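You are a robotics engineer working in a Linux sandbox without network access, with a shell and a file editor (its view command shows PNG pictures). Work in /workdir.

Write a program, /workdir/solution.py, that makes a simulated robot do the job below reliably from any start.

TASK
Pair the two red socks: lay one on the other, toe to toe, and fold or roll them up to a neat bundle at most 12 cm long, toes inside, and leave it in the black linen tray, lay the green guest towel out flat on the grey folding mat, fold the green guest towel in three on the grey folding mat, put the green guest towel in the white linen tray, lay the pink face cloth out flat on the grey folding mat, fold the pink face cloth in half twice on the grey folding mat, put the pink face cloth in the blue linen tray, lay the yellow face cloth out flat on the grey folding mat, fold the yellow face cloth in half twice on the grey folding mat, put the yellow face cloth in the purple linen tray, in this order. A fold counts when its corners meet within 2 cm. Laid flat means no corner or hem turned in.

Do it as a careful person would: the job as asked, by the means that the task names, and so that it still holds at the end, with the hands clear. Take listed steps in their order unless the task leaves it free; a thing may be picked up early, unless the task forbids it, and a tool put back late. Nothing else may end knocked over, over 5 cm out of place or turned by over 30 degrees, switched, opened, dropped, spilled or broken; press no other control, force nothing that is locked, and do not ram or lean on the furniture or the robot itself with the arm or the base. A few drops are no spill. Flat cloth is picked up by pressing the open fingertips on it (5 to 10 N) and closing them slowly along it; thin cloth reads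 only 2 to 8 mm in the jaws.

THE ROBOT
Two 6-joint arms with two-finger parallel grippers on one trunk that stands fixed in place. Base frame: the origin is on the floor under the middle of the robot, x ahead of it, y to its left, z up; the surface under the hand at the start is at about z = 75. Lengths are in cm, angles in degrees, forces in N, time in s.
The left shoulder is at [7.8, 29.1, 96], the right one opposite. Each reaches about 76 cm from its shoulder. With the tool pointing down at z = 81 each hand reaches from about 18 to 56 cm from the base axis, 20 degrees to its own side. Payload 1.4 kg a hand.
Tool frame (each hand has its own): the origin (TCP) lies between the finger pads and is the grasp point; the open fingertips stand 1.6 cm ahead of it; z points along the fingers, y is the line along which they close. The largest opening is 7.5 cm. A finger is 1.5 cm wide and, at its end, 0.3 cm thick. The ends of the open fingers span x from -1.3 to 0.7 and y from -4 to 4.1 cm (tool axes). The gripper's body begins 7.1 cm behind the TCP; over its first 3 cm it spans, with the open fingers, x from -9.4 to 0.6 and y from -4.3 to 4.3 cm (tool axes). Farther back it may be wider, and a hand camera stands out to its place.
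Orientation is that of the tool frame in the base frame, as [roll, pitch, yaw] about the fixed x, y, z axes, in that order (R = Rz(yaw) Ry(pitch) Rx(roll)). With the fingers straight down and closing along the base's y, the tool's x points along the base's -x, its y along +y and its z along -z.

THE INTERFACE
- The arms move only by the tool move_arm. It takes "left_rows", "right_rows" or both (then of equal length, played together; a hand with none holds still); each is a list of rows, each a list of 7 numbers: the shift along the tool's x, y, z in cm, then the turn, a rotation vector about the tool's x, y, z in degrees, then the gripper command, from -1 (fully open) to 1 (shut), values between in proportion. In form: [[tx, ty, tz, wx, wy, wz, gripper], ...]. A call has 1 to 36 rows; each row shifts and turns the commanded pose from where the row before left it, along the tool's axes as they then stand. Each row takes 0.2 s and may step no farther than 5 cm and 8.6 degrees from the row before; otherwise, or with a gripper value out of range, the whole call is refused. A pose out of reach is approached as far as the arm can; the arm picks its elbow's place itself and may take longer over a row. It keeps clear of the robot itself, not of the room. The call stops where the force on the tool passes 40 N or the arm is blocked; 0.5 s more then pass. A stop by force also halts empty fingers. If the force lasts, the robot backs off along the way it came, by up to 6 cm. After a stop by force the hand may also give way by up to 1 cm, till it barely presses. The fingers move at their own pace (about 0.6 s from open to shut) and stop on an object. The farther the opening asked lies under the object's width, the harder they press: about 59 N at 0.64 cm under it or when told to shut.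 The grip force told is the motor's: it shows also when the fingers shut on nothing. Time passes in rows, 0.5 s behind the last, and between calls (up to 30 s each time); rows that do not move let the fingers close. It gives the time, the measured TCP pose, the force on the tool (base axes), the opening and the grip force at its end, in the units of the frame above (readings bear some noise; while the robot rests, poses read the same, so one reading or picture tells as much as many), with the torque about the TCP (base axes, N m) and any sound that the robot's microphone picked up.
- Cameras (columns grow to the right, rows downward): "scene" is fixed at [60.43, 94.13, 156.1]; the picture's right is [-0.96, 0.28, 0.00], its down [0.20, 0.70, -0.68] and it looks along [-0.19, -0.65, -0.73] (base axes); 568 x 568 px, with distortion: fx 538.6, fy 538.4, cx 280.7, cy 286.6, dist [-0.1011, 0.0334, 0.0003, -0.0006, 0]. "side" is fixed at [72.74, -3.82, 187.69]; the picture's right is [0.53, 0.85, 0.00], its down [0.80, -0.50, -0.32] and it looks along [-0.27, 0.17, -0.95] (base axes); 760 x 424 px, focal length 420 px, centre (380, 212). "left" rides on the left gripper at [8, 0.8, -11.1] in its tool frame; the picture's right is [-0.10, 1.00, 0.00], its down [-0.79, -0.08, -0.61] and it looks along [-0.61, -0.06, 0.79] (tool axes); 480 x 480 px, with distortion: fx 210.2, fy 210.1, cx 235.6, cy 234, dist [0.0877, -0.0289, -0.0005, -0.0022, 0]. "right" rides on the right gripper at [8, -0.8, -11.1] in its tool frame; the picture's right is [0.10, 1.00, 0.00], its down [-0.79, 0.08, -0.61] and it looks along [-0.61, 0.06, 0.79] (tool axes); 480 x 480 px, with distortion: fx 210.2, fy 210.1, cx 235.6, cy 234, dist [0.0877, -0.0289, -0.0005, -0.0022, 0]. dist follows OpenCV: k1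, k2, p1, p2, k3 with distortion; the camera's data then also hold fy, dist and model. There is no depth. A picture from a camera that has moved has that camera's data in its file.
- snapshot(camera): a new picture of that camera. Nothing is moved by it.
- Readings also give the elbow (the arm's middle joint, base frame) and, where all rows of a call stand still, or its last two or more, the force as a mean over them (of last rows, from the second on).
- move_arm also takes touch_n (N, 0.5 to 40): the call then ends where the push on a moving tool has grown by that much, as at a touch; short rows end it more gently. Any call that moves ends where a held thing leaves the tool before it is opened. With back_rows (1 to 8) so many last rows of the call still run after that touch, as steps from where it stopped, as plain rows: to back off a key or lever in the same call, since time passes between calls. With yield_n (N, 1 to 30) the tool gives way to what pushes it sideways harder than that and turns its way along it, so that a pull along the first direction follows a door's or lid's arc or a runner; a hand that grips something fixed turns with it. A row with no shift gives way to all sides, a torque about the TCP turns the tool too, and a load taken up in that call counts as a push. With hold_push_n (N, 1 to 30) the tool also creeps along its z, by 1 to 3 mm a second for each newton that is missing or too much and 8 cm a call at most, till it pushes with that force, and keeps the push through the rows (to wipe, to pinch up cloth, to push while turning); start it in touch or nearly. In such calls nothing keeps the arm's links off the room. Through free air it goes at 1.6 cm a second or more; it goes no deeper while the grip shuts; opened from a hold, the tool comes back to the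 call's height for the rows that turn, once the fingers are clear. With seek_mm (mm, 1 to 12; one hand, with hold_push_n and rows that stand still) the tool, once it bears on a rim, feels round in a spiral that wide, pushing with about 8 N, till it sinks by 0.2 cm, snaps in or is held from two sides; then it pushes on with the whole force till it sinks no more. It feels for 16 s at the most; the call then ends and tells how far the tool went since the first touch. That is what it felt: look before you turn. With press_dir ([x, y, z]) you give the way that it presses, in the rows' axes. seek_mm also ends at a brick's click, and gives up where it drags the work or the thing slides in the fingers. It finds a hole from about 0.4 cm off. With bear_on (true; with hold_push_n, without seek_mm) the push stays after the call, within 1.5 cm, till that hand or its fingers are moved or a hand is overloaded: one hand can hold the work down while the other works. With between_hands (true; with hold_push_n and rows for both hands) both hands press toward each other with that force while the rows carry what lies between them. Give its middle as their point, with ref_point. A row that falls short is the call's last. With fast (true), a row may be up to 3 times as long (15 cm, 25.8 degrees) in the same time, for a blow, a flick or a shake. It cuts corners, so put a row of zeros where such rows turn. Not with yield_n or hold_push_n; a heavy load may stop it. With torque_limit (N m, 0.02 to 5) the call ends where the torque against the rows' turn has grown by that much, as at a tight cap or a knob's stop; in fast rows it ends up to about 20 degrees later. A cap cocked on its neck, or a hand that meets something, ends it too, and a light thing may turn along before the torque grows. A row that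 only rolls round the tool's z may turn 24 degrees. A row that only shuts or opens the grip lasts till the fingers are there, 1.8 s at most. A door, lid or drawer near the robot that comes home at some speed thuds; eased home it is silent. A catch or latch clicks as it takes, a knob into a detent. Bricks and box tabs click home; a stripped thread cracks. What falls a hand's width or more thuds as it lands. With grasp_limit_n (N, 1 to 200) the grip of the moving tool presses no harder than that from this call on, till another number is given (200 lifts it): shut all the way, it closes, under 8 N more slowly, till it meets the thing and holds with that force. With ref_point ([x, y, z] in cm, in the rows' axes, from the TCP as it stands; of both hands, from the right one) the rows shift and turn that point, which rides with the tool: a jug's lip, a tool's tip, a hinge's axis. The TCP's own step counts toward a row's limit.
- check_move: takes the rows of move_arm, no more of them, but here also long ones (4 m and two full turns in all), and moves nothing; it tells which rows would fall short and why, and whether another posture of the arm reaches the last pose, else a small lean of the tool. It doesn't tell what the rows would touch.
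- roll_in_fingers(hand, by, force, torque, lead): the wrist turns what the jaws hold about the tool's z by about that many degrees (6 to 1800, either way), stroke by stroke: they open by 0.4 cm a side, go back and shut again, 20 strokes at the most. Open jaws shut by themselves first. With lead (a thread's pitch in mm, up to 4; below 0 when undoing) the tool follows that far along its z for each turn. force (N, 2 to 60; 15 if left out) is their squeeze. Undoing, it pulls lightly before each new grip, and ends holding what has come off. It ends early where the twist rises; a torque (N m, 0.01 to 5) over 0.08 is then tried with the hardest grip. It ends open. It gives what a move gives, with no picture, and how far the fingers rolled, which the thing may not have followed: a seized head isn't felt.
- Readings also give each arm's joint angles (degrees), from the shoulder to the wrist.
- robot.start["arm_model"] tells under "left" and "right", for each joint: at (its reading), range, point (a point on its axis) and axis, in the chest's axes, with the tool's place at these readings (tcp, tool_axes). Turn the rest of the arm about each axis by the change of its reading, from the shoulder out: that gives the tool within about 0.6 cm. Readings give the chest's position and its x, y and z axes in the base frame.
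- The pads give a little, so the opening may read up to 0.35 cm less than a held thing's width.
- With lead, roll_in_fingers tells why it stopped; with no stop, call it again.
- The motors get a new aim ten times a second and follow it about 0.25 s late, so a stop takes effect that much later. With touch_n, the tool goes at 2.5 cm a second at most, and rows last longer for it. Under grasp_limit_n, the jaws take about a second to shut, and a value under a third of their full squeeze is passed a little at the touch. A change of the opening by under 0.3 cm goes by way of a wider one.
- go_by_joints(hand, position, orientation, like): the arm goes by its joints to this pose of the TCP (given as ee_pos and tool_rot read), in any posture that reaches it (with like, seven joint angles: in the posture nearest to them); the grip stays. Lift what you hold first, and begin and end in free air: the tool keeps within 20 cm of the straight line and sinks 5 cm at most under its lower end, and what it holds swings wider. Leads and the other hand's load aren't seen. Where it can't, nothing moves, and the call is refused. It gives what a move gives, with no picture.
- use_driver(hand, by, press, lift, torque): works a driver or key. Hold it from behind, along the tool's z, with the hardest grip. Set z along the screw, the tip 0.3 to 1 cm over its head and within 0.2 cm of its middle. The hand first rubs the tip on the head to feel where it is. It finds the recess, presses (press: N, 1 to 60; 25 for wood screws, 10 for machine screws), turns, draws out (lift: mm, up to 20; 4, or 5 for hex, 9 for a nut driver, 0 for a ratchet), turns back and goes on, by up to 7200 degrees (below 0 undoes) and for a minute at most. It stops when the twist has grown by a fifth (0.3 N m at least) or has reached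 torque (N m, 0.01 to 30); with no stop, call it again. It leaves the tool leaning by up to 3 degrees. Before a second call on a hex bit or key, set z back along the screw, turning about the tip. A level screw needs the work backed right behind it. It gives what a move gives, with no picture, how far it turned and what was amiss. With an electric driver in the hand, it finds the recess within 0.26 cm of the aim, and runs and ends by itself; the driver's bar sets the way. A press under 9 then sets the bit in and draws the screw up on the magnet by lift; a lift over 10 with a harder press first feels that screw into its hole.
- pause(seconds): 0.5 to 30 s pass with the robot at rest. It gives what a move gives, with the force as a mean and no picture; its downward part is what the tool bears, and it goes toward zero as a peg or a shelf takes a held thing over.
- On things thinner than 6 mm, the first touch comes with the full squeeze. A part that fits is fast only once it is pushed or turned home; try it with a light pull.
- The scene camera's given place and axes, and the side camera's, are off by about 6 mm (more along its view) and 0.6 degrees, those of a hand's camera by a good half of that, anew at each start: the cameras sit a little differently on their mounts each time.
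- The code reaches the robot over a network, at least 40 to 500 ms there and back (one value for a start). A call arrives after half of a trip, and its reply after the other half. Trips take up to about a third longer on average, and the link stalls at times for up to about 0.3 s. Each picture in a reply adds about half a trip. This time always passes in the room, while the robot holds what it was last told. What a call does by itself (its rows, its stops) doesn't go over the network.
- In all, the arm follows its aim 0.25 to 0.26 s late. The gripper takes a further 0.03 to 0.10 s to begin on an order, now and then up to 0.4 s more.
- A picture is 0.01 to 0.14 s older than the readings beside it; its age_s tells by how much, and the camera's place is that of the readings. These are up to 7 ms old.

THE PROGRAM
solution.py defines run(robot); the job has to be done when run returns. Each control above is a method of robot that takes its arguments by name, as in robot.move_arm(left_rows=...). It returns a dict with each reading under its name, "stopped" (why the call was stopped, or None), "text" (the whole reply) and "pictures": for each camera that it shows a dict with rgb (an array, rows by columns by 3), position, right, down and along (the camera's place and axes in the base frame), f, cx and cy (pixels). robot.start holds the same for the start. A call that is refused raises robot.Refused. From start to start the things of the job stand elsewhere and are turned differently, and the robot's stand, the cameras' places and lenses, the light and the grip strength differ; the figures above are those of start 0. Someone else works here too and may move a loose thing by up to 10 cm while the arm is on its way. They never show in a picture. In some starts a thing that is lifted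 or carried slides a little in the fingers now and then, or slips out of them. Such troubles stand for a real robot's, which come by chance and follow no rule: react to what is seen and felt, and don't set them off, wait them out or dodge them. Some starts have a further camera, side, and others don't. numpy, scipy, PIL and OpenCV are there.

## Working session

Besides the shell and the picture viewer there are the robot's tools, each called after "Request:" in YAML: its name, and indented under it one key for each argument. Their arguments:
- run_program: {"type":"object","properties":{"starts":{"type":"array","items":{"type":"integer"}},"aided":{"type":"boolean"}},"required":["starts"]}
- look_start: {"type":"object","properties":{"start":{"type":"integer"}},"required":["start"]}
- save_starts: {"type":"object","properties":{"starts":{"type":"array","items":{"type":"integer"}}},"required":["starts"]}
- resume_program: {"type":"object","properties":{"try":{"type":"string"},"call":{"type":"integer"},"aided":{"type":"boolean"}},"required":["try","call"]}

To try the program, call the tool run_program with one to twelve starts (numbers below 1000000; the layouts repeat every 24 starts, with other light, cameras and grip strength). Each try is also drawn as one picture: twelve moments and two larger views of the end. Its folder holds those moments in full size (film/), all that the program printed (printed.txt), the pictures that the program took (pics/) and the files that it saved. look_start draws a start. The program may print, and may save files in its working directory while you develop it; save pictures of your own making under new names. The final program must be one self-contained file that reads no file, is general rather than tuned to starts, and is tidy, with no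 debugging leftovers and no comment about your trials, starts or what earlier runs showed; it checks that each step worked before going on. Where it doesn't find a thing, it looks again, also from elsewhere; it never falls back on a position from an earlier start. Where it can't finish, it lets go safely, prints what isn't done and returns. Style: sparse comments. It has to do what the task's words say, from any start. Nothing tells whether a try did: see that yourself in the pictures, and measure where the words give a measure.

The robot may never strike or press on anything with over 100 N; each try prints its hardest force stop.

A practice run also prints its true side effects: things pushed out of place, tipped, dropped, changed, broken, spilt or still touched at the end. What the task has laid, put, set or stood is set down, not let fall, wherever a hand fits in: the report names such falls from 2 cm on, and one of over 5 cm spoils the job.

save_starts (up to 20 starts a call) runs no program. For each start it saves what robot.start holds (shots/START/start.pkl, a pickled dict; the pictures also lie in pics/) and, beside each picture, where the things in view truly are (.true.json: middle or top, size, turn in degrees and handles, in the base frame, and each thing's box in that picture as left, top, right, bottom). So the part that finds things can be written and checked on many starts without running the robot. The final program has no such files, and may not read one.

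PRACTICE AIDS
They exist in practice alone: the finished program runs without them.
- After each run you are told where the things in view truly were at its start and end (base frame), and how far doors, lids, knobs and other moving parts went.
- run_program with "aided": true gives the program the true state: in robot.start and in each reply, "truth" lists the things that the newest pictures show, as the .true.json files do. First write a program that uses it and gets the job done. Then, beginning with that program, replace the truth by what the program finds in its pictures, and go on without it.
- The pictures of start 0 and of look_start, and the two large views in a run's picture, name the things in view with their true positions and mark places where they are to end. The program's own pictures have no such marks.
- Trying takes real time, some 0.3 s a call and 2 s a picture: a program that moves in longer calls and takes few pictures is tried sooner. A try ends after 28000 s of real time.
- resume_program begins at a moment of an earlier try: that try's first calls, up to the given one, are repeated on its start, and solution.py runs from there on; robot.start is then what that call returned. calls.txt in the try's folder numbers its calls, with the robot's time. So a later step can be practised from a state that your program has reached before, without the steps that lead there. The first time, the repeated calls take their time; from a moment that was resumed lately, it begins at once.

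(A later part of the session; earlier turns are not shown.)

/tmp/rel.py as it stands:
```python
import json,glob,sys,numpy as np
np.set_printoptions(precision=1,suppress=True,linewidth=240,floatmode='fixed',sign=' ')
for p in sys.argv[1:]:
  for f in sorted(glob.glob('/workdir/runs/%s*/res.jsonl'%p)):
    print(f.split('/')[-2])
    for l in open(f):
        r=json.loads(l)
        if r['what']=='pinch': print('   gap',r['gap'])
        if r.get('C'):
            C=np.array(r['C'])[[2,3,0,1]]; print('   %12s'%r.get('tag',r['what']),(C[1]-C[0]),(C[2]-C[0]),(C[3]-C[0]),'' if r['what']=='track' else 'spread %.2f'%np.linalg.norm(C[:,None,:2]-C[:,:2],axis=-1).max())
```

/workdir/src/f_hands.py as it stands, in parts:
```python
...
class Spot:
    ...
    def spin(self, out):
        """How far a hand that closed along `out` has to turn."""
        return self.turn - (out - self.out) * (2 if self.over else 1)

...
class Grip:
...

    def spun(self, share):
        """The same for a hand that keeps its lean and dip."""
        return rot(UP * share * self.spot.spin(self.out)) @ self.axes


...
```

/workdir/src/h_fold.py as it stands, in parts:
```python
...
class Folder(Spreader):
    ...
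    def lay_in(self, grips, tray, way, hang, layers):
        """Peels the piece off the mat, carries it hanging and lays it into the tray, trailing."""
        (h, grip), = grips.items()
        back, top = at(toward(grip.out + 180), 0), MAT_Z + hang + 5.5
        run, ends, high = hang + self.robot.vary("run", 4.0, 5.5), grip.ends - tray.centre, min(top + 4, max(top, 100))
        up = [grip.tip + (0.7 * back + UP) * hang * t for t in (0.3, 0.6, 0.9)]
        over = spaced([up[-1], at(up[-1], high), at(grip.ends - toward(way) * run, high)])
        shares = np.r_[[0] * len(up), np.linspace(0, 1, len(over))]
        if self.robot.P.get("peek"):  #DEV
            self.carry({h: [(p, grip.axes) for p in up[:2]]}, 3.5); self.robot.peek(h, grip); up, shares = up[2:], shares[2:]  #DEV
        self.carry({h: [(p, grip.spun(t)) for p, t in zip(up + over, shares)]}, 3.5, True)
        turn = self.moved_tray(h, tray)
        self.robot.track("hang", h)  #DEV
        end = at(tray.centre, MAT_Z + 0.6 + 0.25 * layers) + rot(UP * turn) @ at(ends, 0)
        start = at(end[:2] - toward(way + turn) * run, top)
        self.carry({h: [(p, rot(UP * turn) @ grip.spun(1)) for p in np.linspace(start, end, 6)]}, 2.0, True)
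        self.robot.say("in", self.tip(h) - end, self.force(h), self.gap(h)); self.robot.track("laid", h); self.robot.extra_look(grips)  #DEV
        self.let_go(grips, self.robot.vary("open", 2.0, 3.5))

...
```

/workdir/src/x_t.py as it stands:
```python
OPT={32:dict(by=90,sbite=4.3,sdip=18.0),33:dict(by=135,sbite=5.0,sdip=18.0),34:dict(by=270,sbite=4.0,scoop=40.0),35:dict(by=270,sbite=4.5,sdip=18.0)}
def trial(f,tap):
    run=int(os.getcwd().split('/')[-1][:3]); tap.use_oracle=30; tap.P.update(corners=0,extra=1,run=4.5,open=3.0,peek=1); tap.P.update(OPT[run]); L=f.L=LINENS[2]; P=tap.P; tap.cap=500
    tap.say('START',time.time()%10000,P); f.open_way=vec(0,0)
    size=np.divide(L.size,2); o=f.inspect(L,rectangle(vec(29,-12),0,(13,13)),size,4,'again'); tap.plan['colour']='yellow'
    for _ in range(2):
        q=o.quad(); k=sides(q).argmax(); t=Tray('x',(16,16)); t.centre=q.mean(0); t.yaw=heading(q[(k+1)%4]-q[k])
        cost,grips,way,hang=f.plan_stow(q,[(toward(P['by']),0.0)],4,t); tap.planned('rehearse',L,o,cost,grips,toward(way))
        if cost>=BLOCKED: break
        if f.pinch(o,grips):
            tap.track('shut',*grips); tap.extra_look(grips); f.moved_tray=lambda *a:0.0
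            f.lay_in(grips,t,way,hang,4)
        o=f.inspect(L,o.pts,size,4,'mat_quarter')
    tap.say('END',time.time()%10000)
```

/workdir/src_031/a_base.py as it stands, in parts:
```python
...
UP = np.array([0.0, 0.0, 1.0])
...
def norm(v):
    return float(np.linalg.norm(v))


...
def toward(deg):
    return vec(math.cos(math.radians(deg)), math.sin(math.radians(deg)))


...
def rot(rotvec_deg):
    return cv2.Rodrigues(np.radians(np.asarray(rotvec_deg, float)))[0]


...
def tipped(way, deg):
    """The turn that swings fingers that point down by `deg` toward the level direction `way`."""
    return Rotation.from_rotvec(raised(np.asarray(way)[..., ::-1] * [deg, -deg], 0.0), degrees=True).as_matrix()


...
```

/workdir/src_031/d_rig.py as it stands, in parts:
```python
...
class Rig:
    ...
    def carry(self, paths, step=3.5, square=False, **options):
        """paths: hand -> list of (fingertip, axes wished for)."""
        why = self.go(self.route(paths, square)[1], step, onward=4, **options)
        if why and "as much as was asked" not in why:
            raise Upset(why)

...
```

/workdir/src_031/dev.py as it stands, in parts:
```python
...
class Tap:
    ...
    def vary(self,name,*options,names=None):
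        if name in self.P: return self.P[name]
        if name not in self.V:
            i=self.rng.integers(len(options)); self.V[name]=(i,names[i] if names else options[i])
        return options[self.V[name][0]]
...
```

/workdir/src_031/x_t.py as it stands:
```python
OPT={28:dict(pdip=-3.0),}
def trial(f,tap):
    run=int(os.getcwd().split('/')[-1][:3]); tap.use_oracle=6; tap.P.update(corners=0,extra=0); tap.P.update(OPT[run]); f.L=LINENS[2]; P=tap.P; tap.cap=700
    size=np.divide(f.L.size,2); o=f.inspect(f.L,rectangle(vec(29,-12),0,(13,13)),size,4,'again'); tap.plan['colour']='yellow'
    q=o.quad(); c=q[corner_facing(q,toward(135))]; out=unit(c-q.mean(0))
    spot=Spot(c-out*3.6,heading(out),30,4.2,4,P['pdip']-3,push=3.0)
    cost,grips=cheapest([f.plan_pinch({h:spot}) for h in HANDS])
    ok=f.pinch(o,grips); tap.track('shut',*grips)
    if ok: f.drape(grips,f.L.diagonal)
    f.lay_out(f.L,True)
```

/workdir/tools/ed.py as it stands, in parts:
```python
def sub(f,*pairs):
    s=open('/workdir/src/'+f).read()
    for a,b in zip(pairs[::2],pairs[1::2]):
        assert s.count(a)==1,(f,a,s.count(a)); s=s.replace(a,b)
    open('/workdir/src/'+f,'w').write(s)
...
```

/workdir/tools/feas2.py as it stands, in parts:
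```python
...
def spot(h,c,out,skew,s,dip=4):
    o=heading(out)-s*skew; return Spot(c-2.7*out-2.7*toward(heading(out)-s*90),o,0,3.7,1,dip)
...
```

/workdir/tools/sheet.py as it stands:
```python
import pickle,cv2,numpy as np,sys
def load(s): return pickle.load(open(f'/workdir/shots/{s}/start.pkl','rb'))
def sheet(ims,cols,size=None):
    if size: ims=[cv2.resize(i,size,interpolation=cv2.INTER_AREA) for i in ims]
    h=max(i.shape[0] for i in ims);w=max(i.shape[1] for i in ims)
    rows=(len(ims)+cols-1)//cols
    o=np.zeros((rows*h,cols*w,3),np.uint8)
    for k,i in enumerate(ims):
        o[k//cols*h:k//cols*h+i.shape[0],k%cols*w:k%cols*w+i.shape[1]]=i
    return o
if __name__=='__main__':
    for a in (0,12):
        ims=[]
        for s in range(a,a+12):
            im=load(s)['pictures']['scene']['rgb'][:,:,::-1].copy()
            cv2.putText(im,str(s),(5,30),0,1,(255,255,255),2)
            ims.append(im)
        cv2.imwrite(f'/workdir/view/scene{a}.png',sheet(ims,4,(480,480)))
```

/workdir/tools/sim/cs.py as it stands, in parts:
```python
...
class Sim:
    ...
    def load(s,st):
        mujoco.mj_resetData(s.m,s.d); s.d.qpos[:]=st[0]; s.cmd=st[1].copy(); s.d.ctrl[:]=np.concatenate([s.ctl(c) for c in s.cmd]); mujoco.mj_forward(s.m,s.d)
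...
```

View /workdir/view/a.png

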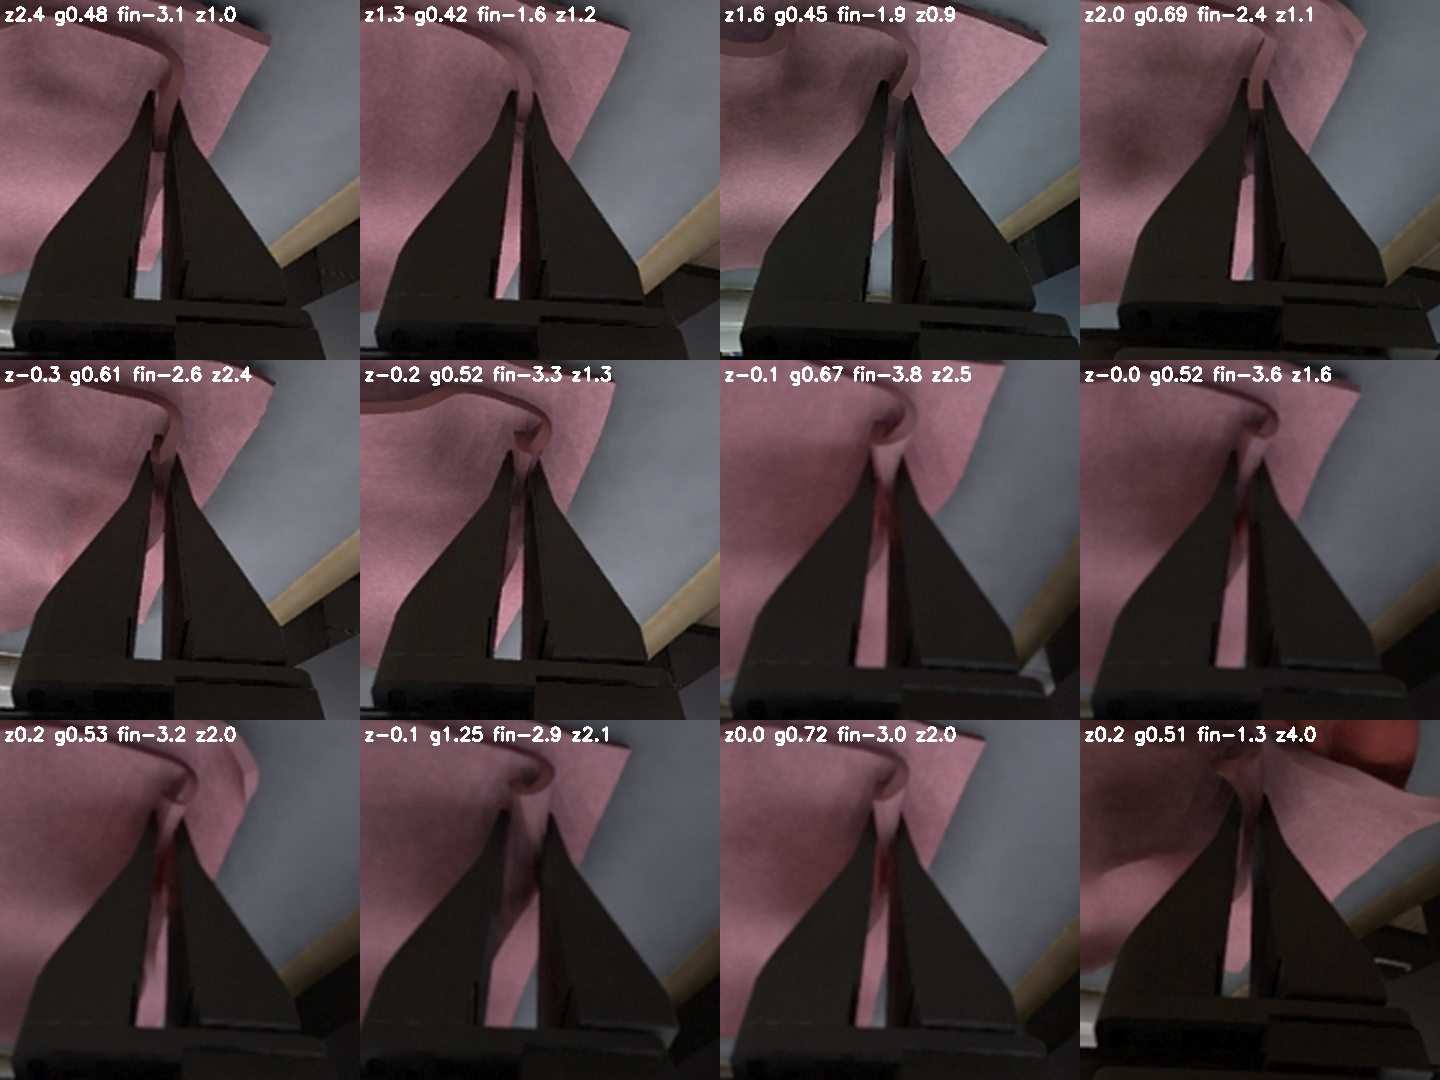

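```bash
cd /workdir; tail -5 tools/vs.py; python3 tools/vs.py 4 400 '034_start74/v/00[1-9]*' '034_start74/v/01[023]*'
```

```text
    cv2.putText(im,f.split('/')[-3].split('_start')[-1]+' '+os.path.basename(f)[:-4]+' #%d'%d['n'],(4,14),0,0.45,(0,255,255),1)
    return im
if __name__=='__main__':
    fs=[f for p in sys.argv[3:] for f in sorted(glob.glob('/workdir/runs/'+p+('' if p.endswith('.pkl') else '.pkl')))]
    cv2.imwrite('/workdir/view/a.png',sheet([pic(f,int(sys.argv[2]),float(os.environ.get('TOP',0))) for f in fs],int(sys.argv[1]))); print(len(fs))
12
```

View /workdir/view/a.png

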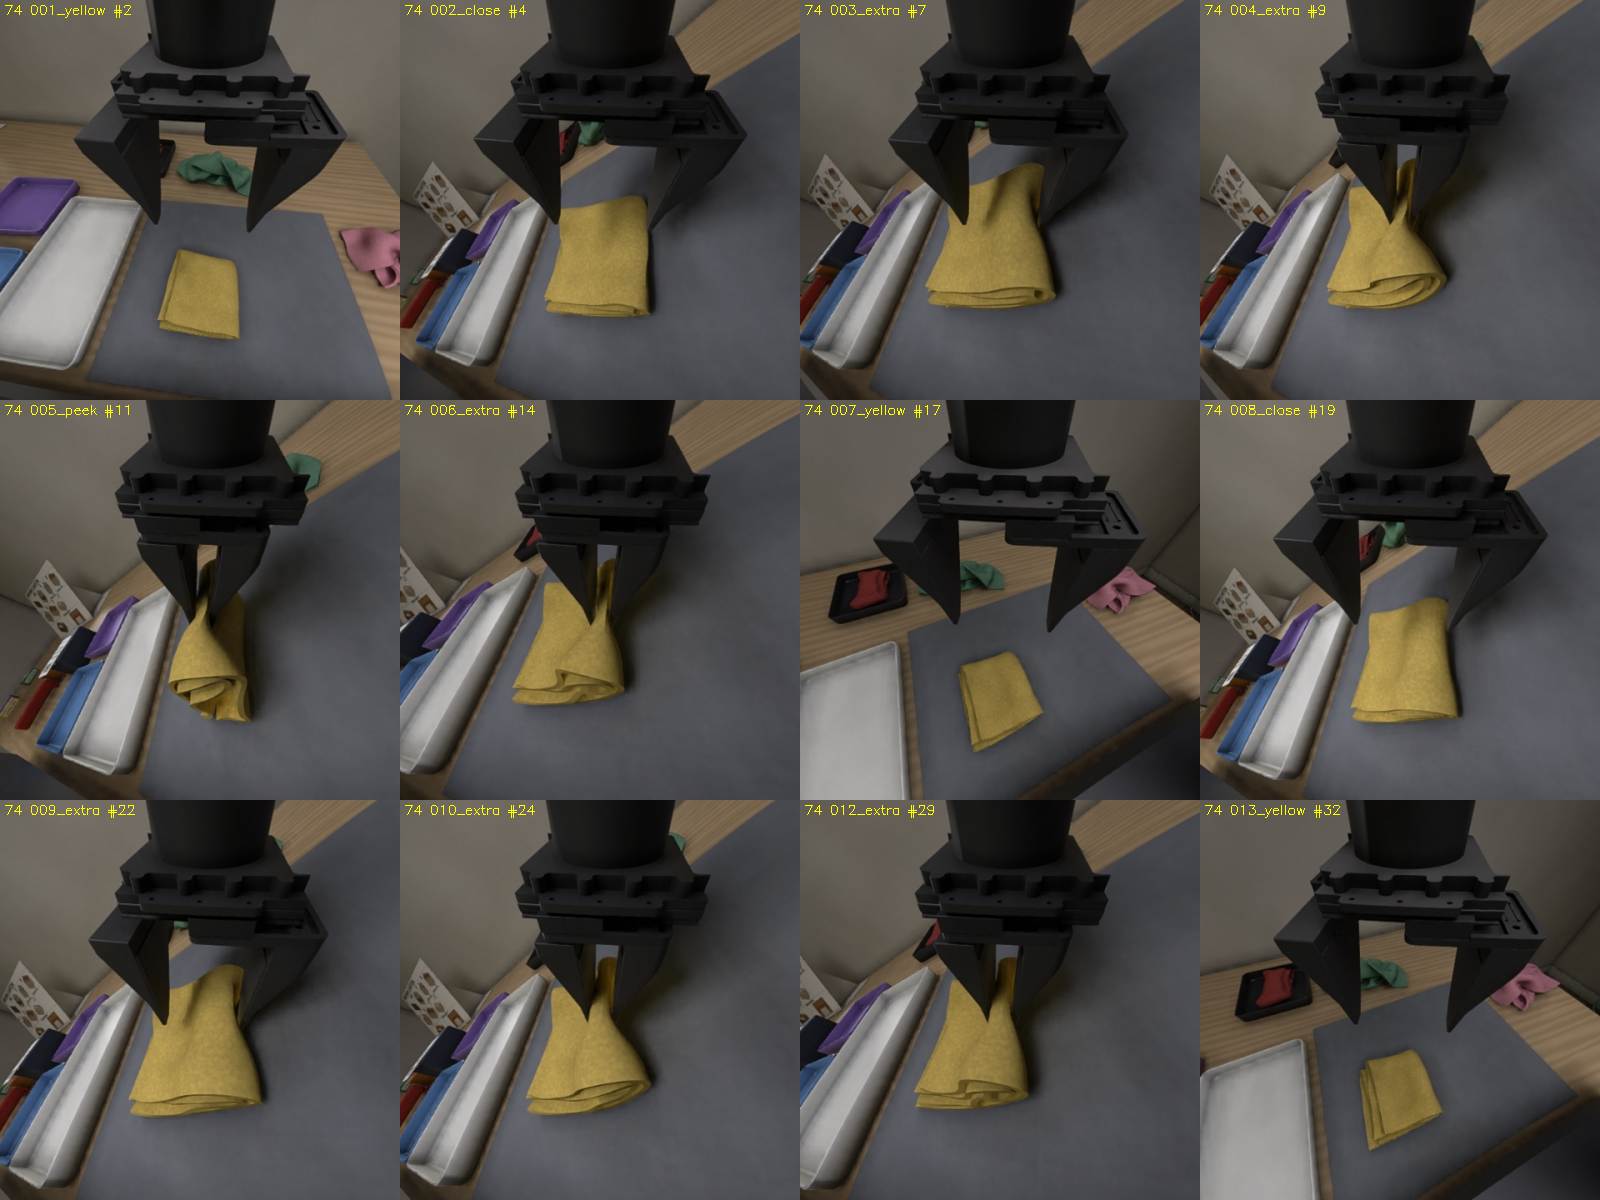

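```bash
cd /workdir; python3 - <<'E'
import sys; sys.path.insert(0,'tools')
from ed import *
sub('f_hands.py','''    def spun(self, share):
        """The same for a hand that keeps its lean and dip."""
        return rot(UP * share * self.spot.spin(self.out)) @ self.axes
''','''    def spun(self, share, dip=None):
        """The same for a hand that keeps its lean, and its dip if no other is given."""
        axes = self.axes if dip is None else tipped(toward(self.out), self.spot.dip - dip) @ self.axes
        return rot(UP * share * self.spot.spin(self.out)) @ axes
''')
sub('h_fold.py','''        self.carry({h: [(p, grip.spun(t)) for p, t in zip(up + over, shares)]}, 3.5, True)
''','''        hanging, landed = self.robot.vary("hdip", 0.0), self.robot.vary("ldip", 30.0)
        dips = np.r_[np.linspace(grip.spot.dip, hanging, len(up) + 1)[1:], [hanging] * len(over)]
        self.carry({h: [(p, grip.spun(t, dip)) for p, t, dip in zip(up + over, shares, dips)]}, 3.5, True)
''','''        self.carry({h: [(p, rot(UP * turn) @ grip.spun(1)) for p in np.linspace(start, end, 6)]}, 2.0, True)
''','''        dips = np.interp(np.arange(6), (3, 5), (hanging, landed))
        self.carry({h: [(p, rot(UP * turn) @ grip.spun(1, dip)) for p, dip in zip(np.linspace(start, end, 6), dips)]}, 2.0, True)
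''')
E
sed -i 's/^OPT=.*/OPT={36:dict(by=270,sbite=4.0,scoop=40.0,hdip=0.0,ldip=30.0,peek=0),37:dict(by=270,sbite=4.0,scoop=40.0,hdip=-20.0,ldip=25.0,peek=0)}/' src/x_t.py; ./mkx.sh
```

```text
(no output)
```

Request:
resume_program:
  try: "024_start74"
  call: 118
  aided: true

```text
start 74: the program ran to its end; ended at 314 s after 28 calls; force stops 0; side effects: none; picture: runs/036_start74/film.png
truly, at the start (base frame, cm): linen sock top [67.1, 10.3, 75.4], turned 88.0 degrees; red sock middle [27.5, -12.9, 75.7], its own corners (two of the hem, then the upper outer ends) [[19.4, -25.0, 75.8], [33.5, -15.7, 75.8], [31.9, 1.7, 75.8], [26.3, 0.8, 76.0]], the middle of its top edge [26.2, -15.4, 75.4], 100% lying open; red sock middle [43.4, -18.3, 75.7], its own corners (two of the hem, then the upper outer ends) [[37.3, -31.5, 75.8], [49.8, -20.1, 75.8], [45.4, -3.2, 75.9], [40.0, -4.9, 76.0]], the middle of its top edge [42.5, -21.0, 75.4], 100% lying open; green guest towel middle [61.5, -11.6, 77.9], its own corners [[62.5, -4.4, 75.3], [69.8, -11.3, 75.8], [54.2, -22.8, 75.4], [65.0, -6.0, 80.0]], 21% lying open; grey folding mat top [34.0, -17.8, 75.3], turned 90.0 degrees; linen towel top [33.0, 13.7, 75.4], turned -90.0 degrees; pink face cloth middle [41.8, -49.9, 77.0], its own corners [[34.6, -44.4, 76.1], [39.0, -52.0, 75.3], [37.7, -60.7, 75.3], [37.8, -42.9, 76.4]], 30% lying open; linen pink top [26.0, 31.4, 75.4], turned -90.0 degrees; yellow face cloth middle [59.5, -39.8, 76.9], its own corners [[67.6, -33.7, 77.5], [67.4, -42.6, 76.5], [61.3, -52.6, 76.8], [58.9, -31.2, 75.3]], 32% lying open; linen yellow top [45.2, 31.9, 75.4], turned -87.0 degrees; white linen tray middle [33.0, 13.7, 76.5], turned -90.0 degrees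; blue linen tray middle [26.0, 31.4, 76.5], turned -90.0 degrees; purple linen tray middle [45.2, 31.9, 76.5], turned -87.0 degrees
truly, at the end (base frame, cm): linen sock top [67.1, 10.3, 75.4], turned 88.0 degrees; red sock middle [68.2, 10.3, 76.9], its own corners (two of the hem, then the upper outer ends) [[70.8, 8.1, 77.5], [64.6, 14.7, 76.1], [69.5, 13.6, 75.6], [68.9, 8.0, 75.5]], the middle of its top edge [63.2, 8.4, 77.3], 43% lying open; red sock middle [68.4, 9.8, 76.9], its own corners (two of the hem, then the upper outer ends) [[70.0, 9.1, 76.5], [63.5, 14.0, 77.0], [68.3, 12.4, 75.6], [67.6, 7.2, 75.5]], the middle of its top edge [64.3, 8.2, 75.9], 33% lying open; green guest towel middle [61.5, -11.6, 77.9], its own corners [[62.5, -4.4, 75.3], [69.8, -11.3, 75.8], [54.2, -22.8, 75.4], [65.0, -6.0, 80.0]], 21% lying open; grey folding mat top [34.0, -17.8, 75.3], turned 90.0 degrees; linen towel top [33.0, 13.7, 75.4], turned -90.0 degrees; pink face cloth middle [41.5, -49.8, 77.0], its own corners [[34.6, -44.5, 76.1], [39.0, -52.0, 75.3], [37.8, -60.9, 75.2], [37.3, -42.1, 75.3]], 31% lying open; linen pink top [26.0, 31.4, 75.4], turned -90.0 degrees; yellow face cloth middle [29.6, -11.1, 76.6], its own corners [[24.1, -5.0, 76.2], [24.4, -6.5, 77.9], [22.2, -9.5, 75.6], [22.1, -6.2, 76.8]], 29% lying open; linen yellow top [45.2, 31.9, 75.4], turned -87.0 degrees; address label middle [37.5, 48.0, 82.5], turned -90.0 degrees; label feeder middle [40.1, 48.0, 78.7], turned -90.0 degrees; blue linen tray middle [26.0, 31.4, 76.5], turned -90.0 degrees; red tape gun middle [35.4, 62.9, 77.9], turned 2.0 degrees; white linen tray middle [33.0, 13.7, 76.5], turned -90.0 degrees; purple linen tray middle [45.2, 31.9, 76.5], turned -87.0 degrees
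```

```bash
cd /workdir; python3 /tmp/rel.py 036; grep -h "NOTE\|ABORT\|!" runs/036_*/say.txt | cut -c1-130; python3 tools/vs.py 4 400 '036_start74/v/*[aw]'
```

```text
036_start74
          again [ 0.4  1.4  1.3] [ 1.2  1.9  1.3] [ 1.3  0.6  2.5] spread 2.25
           slid [ 0.4  1.4  1.3] [ 1.2  1.9  1.3] [ 1.3  0.6  2.5] 
   gap 1.26
           shut [ 0.4  1.3  1.4] [ 1.2  1.9  1.4] [ 1.3  0.3  2.5] 
           hang [ 1.2  2.7 -0.5] [ 1.7  2.3  0.7] [ 1.9  3.6  2.8] 
           laid [ 0.6  2.0  1.2] [ 1.9  2.6  1.1] [ 1.8  0.9  2.5] 
    mat_quarter [ 0.6  2.0  1.2] [ 1.8  2.6  1.2] [ 1.6  0.9  2.4] spread 3.16
           slid [ 0.6  2.0  1.2] [ 1.8  2.5  1.1] [ 1.7  0.9  2.4] 
   gap 1.18
           shut [ 0.7  2.1  1.2] [ 1.9  2.6  1.2] [ 1.7  0.9  2.4] 
           hang [ 0.5  1.9 -0.4] [ 2.4  2.6 -0.1] [ 1.9  4.0  2.2] 
           laid [-0.1  3.3  1.1] [ 2.0  4.6  0.5] [ 2.3  3.1  2.2] 
    mat_quarter [-0.1  3.3  1.2] [ 1.9  4.5  0.6] [ 2.2  3.0  2.3] spread 4.88
[#2 268/4] NOTE again True [13.0,11.9,12.2,13.3] misfit 0.72 off 1.01 err None 0.27 79.9 [[23.7,-5.2,76.9],[23.8,-6.5,78.1],[22.5,
[#15 291/95] NOTE mat_quarter True [13.9,12.0,11.6,13.9] misfit 0.96 off 1.69 err 3.16 0.29 78.9 [[24.0,-4.7,76.8],[23.8,-6.4,78.0
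[#28 314/181] NOTE mat_quarter False [14.2,13.7,11.4,12.2] misfit 1.82 off 1.99 err 4.88 0.29 78.8 [[23.0,-5.2,76.2],[23.3,-6.7,77
9
```

View /workdir/view/a.png

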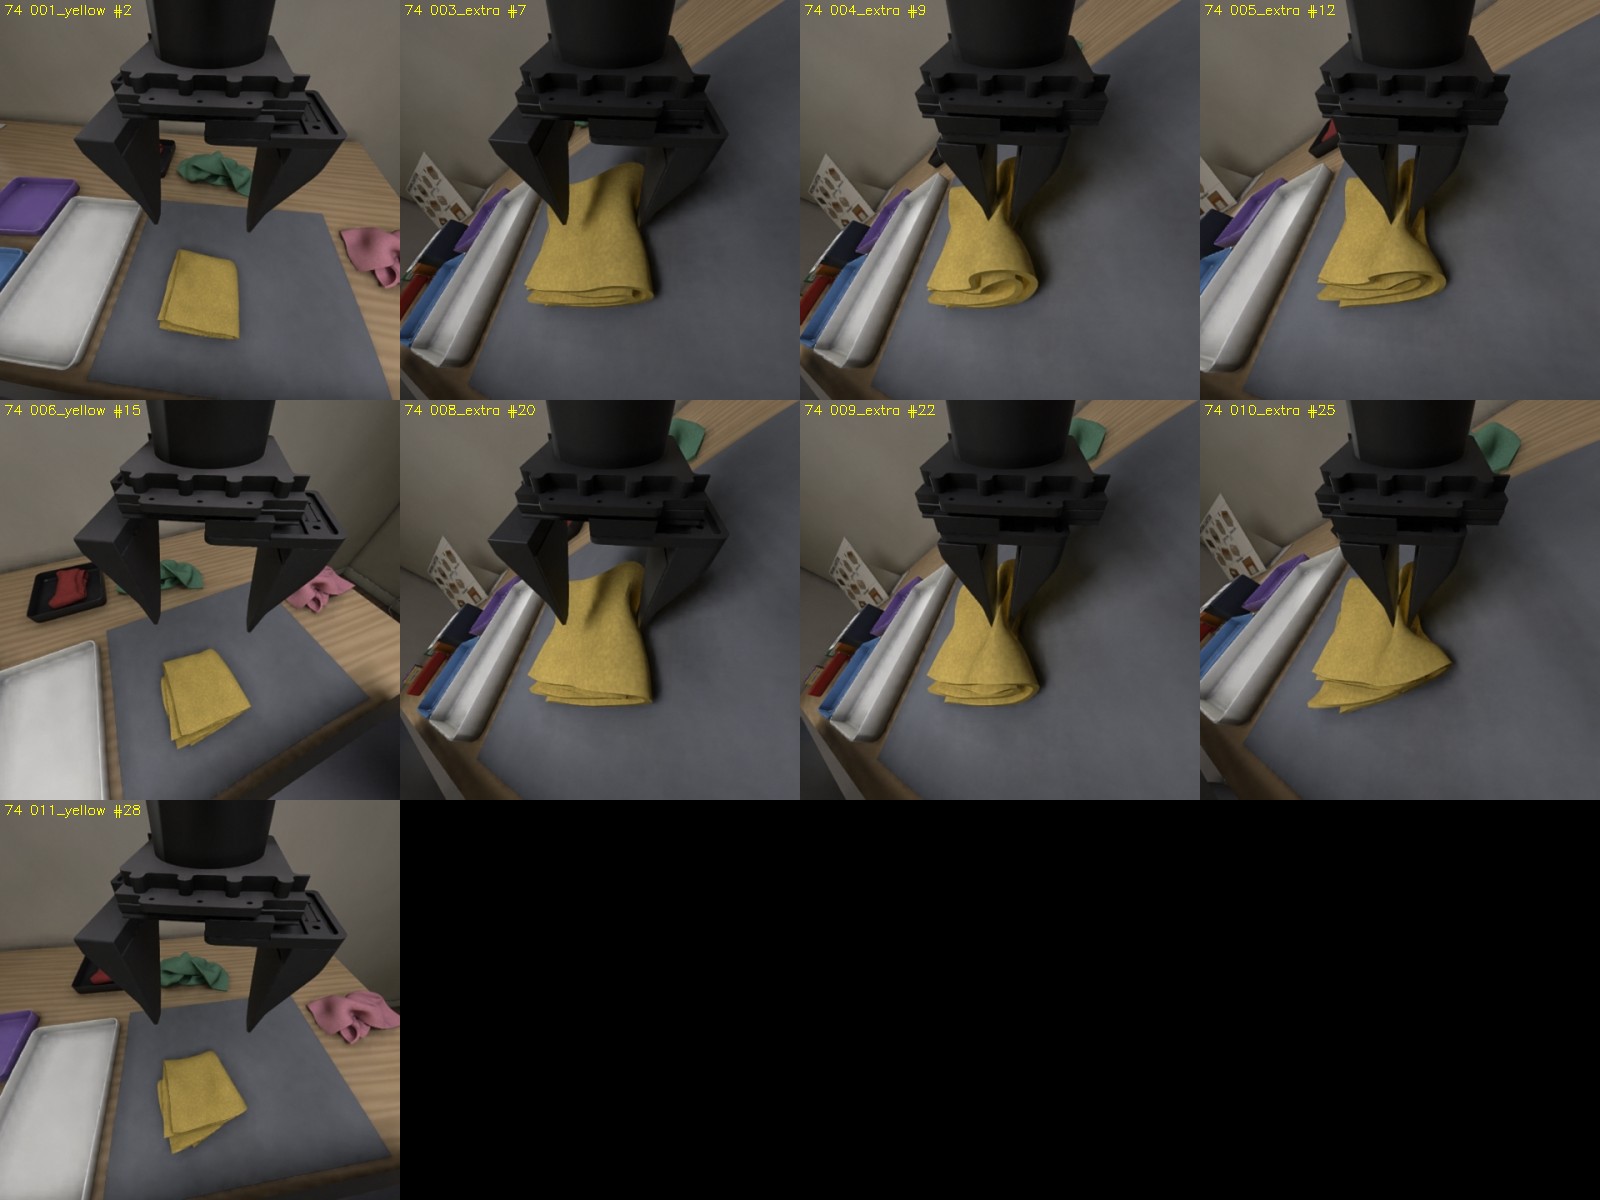

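```bash
cd /workdir; cat > /tmp/socks.py <<'E'
import json,glob,sys,numpy as np,cv2
np.set_printoptions(precision=1,suppress=True,linewidth=240,floatmode='fixed',sign=' ')
for f in sorted(glob.glob('/workdir/runs/%s*/res.jsonl'%sys.argv[1])):
    for l in open(f):
        r=json.loads(l)
        if r['what'].startswith('sock') and r['what'] not in('socklook','sockheld'):
            if r['T'] is None: print(r['no'],r['what'],'no truth len',r['length']); continue
            T=np.array(r['T']); F=np.array(r['F']) if r['F'] and r['F'][0] is not None else None
            if r['what']=='sockfold' and r['length']>14: continue
            ext=None if F is None else np.sort(cv2.minAreaRect(F.reshape(-1,F.shape[-1])[:,:2].astype(np.float32))[1])
            print(r['no'],'k',r['k'],'%-10s'%r['what'],'len %.1f area %.0f'%(r['length'],r['area']),'ext',ext,'toe z',T[:,0,2]-75.3,'heel z',T[:,1,2]-75.3,'toe-centre',np.linalg.norm(T[:,0,:2]-r['centre'],axis=1),r['V'] if r['what']=='sockstowed' else '')
E
python3 /tmp/socks.py 031 | cut -c1-290; python3 - <<'E'
import pickle,glob
d=pickle.load(open(sorted(glob.glob('/workdir/runs/031_start120/v/*red.pkl'))[-1],'rb'))
print(d['T']['red sock0'])
E
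```

```text
120 k 10 sockfold   len 10.2 area 77 ext [ 8.7  8.9] toe z [ 1.9  1.3] heel z [ 3.2  2.9] toe-centre [ 4.2  3.9] 
120 k 14 socklaid   len 10.2 area 77 ext [  6.5  10.2] toe z [ 1.4  0.5] heel z [ 2.1  2.4] toe-centre [ 50.4  49.3] 
120 k 16 sockstowed len 14.6 area 102 ext [  7.5  12.0] toe z [ 1.6  0.7] heel z [ 1.4  1.8] toe-centre [ 2.7  2.6] {'toedip': 13.0, 'short': 3.3, 'inner': 0.3, 'heeldip': 18.0, 'cover': 2.0, 'bpush': 4.0, 'squeeze': 5.0, 'down': 0.6}
121 k 10 sockfold   len 10.4 area 78 ext [ 8.2  9.1] toe z [ 1.2  1.1] heel z [ 4.0  3.1] toe-centre [ 3.5  3.5] 
121 k 14 socklaid   len 10.4 area 78 ext [ 6.5  8.7] toe z [ 0.9  0.6] heel z [ 1.9  4.0] toe-centre [ 51.2  50.2] 
121 k 16 sockstowed len 10.2 area 78 ext [ 8.7  9.4] toe z [ 1.1  0.9] heel z [ 1.8  3.5] toe-centre [ 3.4  3.3] {'toedip': 13.0, 'short': 3.3, 'inner': 0.3, 'heeldip': 12.0, 'cover': 2.0, 'bpush': 4.0, 'squeeze': 5.0, 'down': 0.6}
122 k 10 sockfold   len 9.8 area 70 ext [ 6.5  9.4] toe z [ 1.5  0.9] heel z [ 3.4  2.9] toe-centre [ 3.3  2.4] 
122 k 14 socklaid   len 9.8 area 70 ext [ 6.1  9.9] toe z [ 2.0  1.6] heel z [ 2.1  2.5] toe-centre [ 37.9  37.5] 
122 k 16 sockstowed len 12.8 area 76 ext [  6.2  10.4] toe z [ 1.6  0.8] heel z [ 1.4  1.7] toe-centre [ 1.8  1.9] {'toedip': 13.0, 'short': 2.3, 'inner': 1.0, 'heeldip': 12.0, 'cover': 0.8, 'bpush': 2.0, 'squeeze': 5.0, 'down': 0.6}
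123 k 12 sockfold   len 10.6 area 79 ext [  8.0  10.2] toe z [ 1.8  0.9] heel z [ 2.8  2.2] toe-centre [ 3.4  2.4] 
123 k 16 socklaid   len 10.6 area 79 ext [ 6.9  9.1] toe z [ 2.4  2.0] heel z [ 3.6  3.7] toe-centre [ 43.6  42.9] 
123 k 18 sockstowed len 12.2 area 80 ext [  7.8  10.1] toe z [ 2.2  1.7] heel z [ 2.4  2.0] toe-centre [ 2.9  1.7] {'toedip': 7.0, 'short': 3.3, 'inner': 1.0, 'heeldip': 18.0, 'cover': 0.8, 'bpush': 4.0, 'squeeze': 5.0, 'down': 1.1}
125 k 10 sockfold   len 8.5 area 62 ext [ 7.6  8.4] toe z [ 1.2  1.3] heel z [ 4.0  3.5] toe-centre [ 3.7  3.2] 
125 k 18 socklaid   len 9.1 area 57 ext [ 5.2  7.7] toe z [ 1.6  2.3] heel z [ 6.3  6.3] toe-centre [ 40.8  37.6] 
125 k 20 sockstowed len 11.3 area 70 ext [ 6.2  9.1] toe z [ 1.3  2.0] heel z [ 4.3  3.7] toe-centre [ 3.2  5.1] {'toedip': 13.0, 'short': 2.3, 'inner': 1.0, 'heeldip': 12.0, 'cover': 2.0, 'bpush': 4.0, 'squeeze': 3.0, 'down': 1.1}
126 k 10 sockfold   len 10.5 area 69 ext [ 7.9  8.0] toe z [ 1.5  0.9] heel z [ 4.2  3.7] toe-centre [ 3.6  4.3] 
126 k 14 socklaid   len 10.5 area 69 ext [  5.7  10.3] toe z [ 0.7  0.2] heel z [ 6.2  5.9] toe-centre [ 46.4  42.4] 
126 k 16 sockstowed len 13.3 area 95 ext [  6.9  11.0] toe z [ 1.1  0.4] heel z [ 4.1  3.6] toe-centre [ 3.5  6.0] {'toedip': 13.0, 'short': 2.3, 'inner': 1.0, 'heeldip': 12.0, 'cover': 2.0, 'bpush': 4.0, 'squeeze': 5.0, 'down': 0.6}
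127 k 10 sockfold   len 9.9 area 67 ext [ 8.1  8.4] toe z [ 1.5  0.8] heel z [ 4.2  2.9] toe-centre [ 2.5  1.8] 
127 k 16 socklaid   len 9.0 area 62 ext [  6.6  12.0] toe z [ 0.8  0.2] heel z [ 5.9  5.4] toe-centre [ 47.0  46.6] 
127 k 18 sockstowed len 16.0 area 100 ext [  6.7  14.1] toe z [ 0.9  0.2] heel z [ 3.2  2.3] toe-centre [ 2.7  1.2] {'toedip': 7.0, 'short': 3.3, 'inner': 0.3, 'heeldip': 12.0, 'cover': 0.8, 'bpush': 4.0, 'squeeze': 3.0, 'down': 0.6}
128 k 10 sockfold   len 9.4 area 70 ext [ 7.5  9.1] toe z [ 1.3  1.3] heel z [ 3.0  3.0] toe-centre [ 2.3  2.3] 
128 k 16 socklaid   len 9.1 area 61 ext [  6.2  12.8] toe z [ 0.2  0.6] heel z [ 4.3  4.4] toe-centre [ 48.3  50.0] 
128 k 18 sockstowed len 16.6 area 102 ext [  6.0  13.9] toe z [ 0.2  0.6] heel z [ 1.7  1.5] toe-centre [ 2.2  2.7] {'toedip': 7.0, 'short': 3.3, 'inner': 0.3, 'heeldip': 18.0, 'cover': 2.0, 'bpush': 4.0, 'squeeze': 3.0, 'down': 0.6}
130 k 10 sockfold   len 8.8 area 68 ext [ 7.1  8.9] toe z [ 1.4  0.9] heel z [ 2.1  1.9] toe-centre [ 2.7  1.9] 
130 k 16 socklaid   len 9.2 area 56 ext [ 6.0  7.9] toe z [ 2.7  3.2] heel z [ 1.7  2.9] toe-centre [ 47.1  44.6] 
130 k 18 sockstowed len 10.8 area 73 ext [  6.9  10.2] toe z [ 1.6  1.7] heel z [ 0.7  1.8] toe-centre [ 2.3  1.8] {'toedip': 13.0, 'short': 3.3, 'inner': 0.3, 'heeldip': 12.0, 'cover': 2.0, 'bpush': 2.0, 'squeeze': 3.0, 'down': 0.6}
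132 k 10 sockfold   len 10.1 area 73 ext [  7.7  10.0] toe z [ 1.3  0.8] heel z [ 2.5  2.9] toe-centre [ 2.4  2.3] 
132 k 14 socklaid   len 10.1 area 73 ext [  6.3  13.6] toe z [ 2.2  0.6] heel z [ 2.5  3.3] toe-centre [ 50.7  52.3] 
132 k 16 sockstowed len 15.3 area 102 ext [  6.8  14.0] toe z [ 1.2  0.7] heel z [ 1.3  1.9] toe-centre [ 1.1  1.0] {'toedip': 13.0, 'short': 2.3, 'inner': 1.0, 'heeldip': 12.0, 'cover': 0.8, 'bpush': 4.0, 'squeeze': 5.0, 'down': 0.6}
137 k 10 sockfold   len 12.2 area 80 ext [ 8.5  9.9] toe z [ 1.5  0.7] heel z [ 3.2  2.9] toe-centre [ 5.9  5.7] 
137 k 14 socklaid   len 12.2 area 80 ext [  6.1  12.5] toe z [ 0.4  0.3] heel z [ 4.0  3.3] toe-centre [ 40.7  42.2] 
137 k 16 sockstowed len 15.3 area 99 ext [  7.5  12.4] toe z [ 0.5  0.5] heel z [ 2.5  1.6] toe-centre [ 3.7  3.4] {'toedip': 13.0, 'short': 2.3, 'inner': 0.3, 'heeldip': 12.0, 'cover': 0.8, 'bpush': 2.0, 'squeeze': 5.0, 'down': 1.1}
{'name': 'red sock', 'centre': [72.2, 40.4, 77.3], 'corners': [[65.6, 43.1, 78.2], [67.5, 37.2, 76.7], [78.1, 37.9, 77.9], [76.9, 43.9, 76.6]], 'top_z': 79.4, 'own_corners': [[73.8, 38.2, 76.9], [68.5, 43.2, 76.7], [75.8, 41.8, 75.6], [76.2, 37.1, 75.7]], 'lies_open': 0.41, 'neck': [67.4, 38.0, 77.4]}
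```

```bash
cd /workdir; python3 /tmp/socks.py 030 | cut -c1-250; diff src_029/i_socks.py src/i_socks.py | grep '^<' | cut -c1-200; python3 tools/vs.py 6 300 '031_start120/v/01[0-6]*' '031_start127/v/01[04-8]*' '031_start128/v/01[04-8]*' '031_start132/v/01[0-6]*'
```

```text
100 k 10 sockfold   len 10.1 area 72 ext [ 7.9  9.1] toe z [ 1.3  1.2] heel z [ 4.1  3.7] toe-centre [ 1.7  1.7] 
100 k 14 sockstowed len 13.1 area 83 ext [  7.4  10.7] toe z [ 1.0  0.9] heel z [ 3.2  2.3] toe-centre [ 2.9  3.3] {'toedip': 7.0, 'short': 2.3, 'inner': 0.3, 'heeldip': 18.0, 'cover': 0.8, 'squeeze': 4.0}
101 k 10 sockfold   len 9.0 area 64 ext [ 7.0  8.3] toe z [ 1.6  1.1] heel z [ 4.3  3.7] toe-centre [ 2.1  2.6] 
101 k 16 sockstowed len 12.1 area 76 ext [  6.5  10.4] toe z [ 1.4  0.6] heel z [ 2.7  2.4] toe-centre [ 3.2  4.1] {'toedip': 7.0, 'short': 2.3, 'inner': 1.0, 'heeldip': 18.0, 'cover': 2.0, 'squeeze': 4.0}
104 k 10 sockfold   len 9.6 area 67 ext [ 8.1  8.3] toe z [ 1.6  1.6] heel z [ 3.0  3.2] toe-centre [ 2.1  4.1] 
104 k 14 sockstowed len 12.8 area 84 ext [  7.6  10.8] toe z [ 1.5  0.2] heel z [ 1.5  1.3] toe-centre [ 1.2  2.6] {'toedip': 7.0, 'short': 2.3, 'inner': 1.0, 'heeldip': 12.0, 'cover': 0.8, 'squeeze': 4.0}
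108 k 10 sockfold   len 9.7 area 68 ext [ 7.2  9.5] toe z [ 1.3  0.9] heel z [ 3.0  2.7] toe-centre [ 2.3  0.9] 
108 k 14 sockstowed len 14.0 area 90 ext [  6.3  11.5] toe z [ 3.1  0.4] heel z [ 1.6  1.1] toe-centre [ 0.2  1.7] {'toedip': 13.0, 'short': 3.3, 'inner': 0.3, 'heeldip': 18.0, 'cover': 0.8, 'squeeze': 4.0}
109 k 36 sockfold   len 12.3 area 87 ext [  9.6  11.8] toe z [ 0.3  0.1] heel z [ 0.4  0.1] toe-centre [ 3.8  5.8] 
113 k 10 sockfold   len 9.6 area 70 ext [ 8.1  9.2] toe z [ 1.4  1.2] heel z [ 4.2  3.3] toe-centre [ 1.8  2.0] 
113 k 14 sockstowed len 12.7 area 81 ext [  7.7  13.0] toe z [ 1.1  1.3] heel z [ 5.3  4.2] toe-centre [ 2.9  4.8] {'toedip': 7.0, 'short': 2.3, 'inner': 0.3, 'heeldip': 18.0, 'cover': 0.8, 'squeeze': 4.0}
115 k 10 sockfold   len 9.2 area 64 ext [ 7.4  8.9] toe z [ 1.6  1.3] heel z [ 3.7  3.5] toe-centre [ 2.9  2.1] 
115 k 14 sockstowed len 11.9 area 79 ext [  7.3  10.4] toe z [ 2.0  0.8] heel z [ 2.2  2.2] toe-centre [ 1.5  3.1] {'toedip': 13.0, 'short': 3.3, 'inner': 0.3, 'heeldip': 18.0, 'cover': 2.0, 'squeeze': 4.0}
118 k 16 sockfold   len 10.2 area 66 ext [ 6.6  9.9] toe z [ 1.0  1.2] heel z [ 2.1  2.9] toe-centre [ 2.3  0.3] 
118 k 20 sockstowed len 11.5 area 79 ext [  6.5  10.6] toe z [ 1.1  1.5] heel z [ 1.3  3.2] toe-centre [ 2.8  0.2] {'toedip': 7.0, 'short': 3.3, 'inner': 0.3, 'heeldip': 12.0, 'cover': 0.8, 'squeeze': 4.0}
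96 k 10 sockfold   len 10.1 area 78 ext [ 8.7  9.7] toe z [ 1.2  0.7] heel z [ 3.3  3.0] toe-centre [ 4.0  3.6] 
96 k 14 sockstowed len 14.5 area 97 ext [  6.8  15.2] toe z [ 0.3  0.4] heel z [ 2.4  1.6] toe-centre [ 4.0  4.9] {'toedip': 13.0, 'short': 3.3, 'inner': 1.0, 'heeldip': 18.0, 'cover': 0.8, 'squeeze': 4.0}
97 k 12 sockfold   len 9.8 area 71 ext [ 7.5  8.9] toe z [ 1.4  0.9] heel z [ 2.5  3.1] toe-centre [ 2.0  1.1] 
98 k 10 sockfold   len 8.8 area 64 ext [ 7.2  8.4] toe z [ 1.4  1.6] heel z [ 4.7  3.8] toe-centre [ 2.2  2.7] 
98 k 14 sockstowed len 10.7 area 68 ext [ 6.8  9.0] toe z [ 1.9  1.4] heel z [ 3.8  3.0] toe-centre [ 1.8  4.0] {'toedip': 7.0, 'short': 2.3, 'inner': 1.0, 'heeldip': 12.0, 'cover': 2.0, 'squeeze': 6.0}
99 k 10 sockfold   len 9.3 area 65 ext [ 7.7  8.6] toe z [ 1.5  1.4] heel z [ 2.9  2.9] toe-centre [ 2.4  3.3] 
99 k 14 sockstowed len 11.8 area 79 ext [  7.2  10.1] toe z [ 1.6  0.6] heel z [ 2.4  2.1] toe-centre [ 1.8  2.8] {'toedip': 13.0, 'short': 2.3, 'inner': 1.0, 'heeldip': 12.0, 'cover': 0.8, 'squeeze': 6.0}
<         """Grips the bundle across its whole width, so that it stays shut, and sets it down in the black tray."""
<             spot = Spot(outline.centre - perp(along) * 3.75, heading(perp(along)), 15, 7.5, 1.3, 0.0, squeeze=self.robot.vary("squeeze", 4.0, 6.0))
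<             cost, grips = cheapest([(cost + max(0.0, norm(tray.centre - arm_base(h)) - 55), grips)
<                                     for h in HANDS for cost, grips in [self.plan_pinch({h: spot})]])
<         way = unit(tray.centre - arm_base(h))
<         short = way * np.clip(norm(tray.centre - arm_base(h)) - 64, 0, 2.5)
<         over = spaced([grip.tip, grip.tip + UP * 12, at(tray.centre - short, MAT_Z + 14)])
<         turn = wrap(heading(way) - grip.yaw)
<         self.carry({h: [(p, tool_frame(grip.yaw + turn * t)) for p, t in zip(over, np.linspace(0, 1, len(over)))]})
<         self.carry({h: [(at(tray.centre - short, MAT_Z + z), tool_frame(heading(way))) for z in (14, 8, 2)]})
<         self.robot.say("in", self.tip(h), self.force(h), self.gap(h))  #DEV
<         self.let_go(grips, 5.0, {h: -way * 2}, 7.0)
<         self.robot.socks("stowed", outline)  #DEV
26
```

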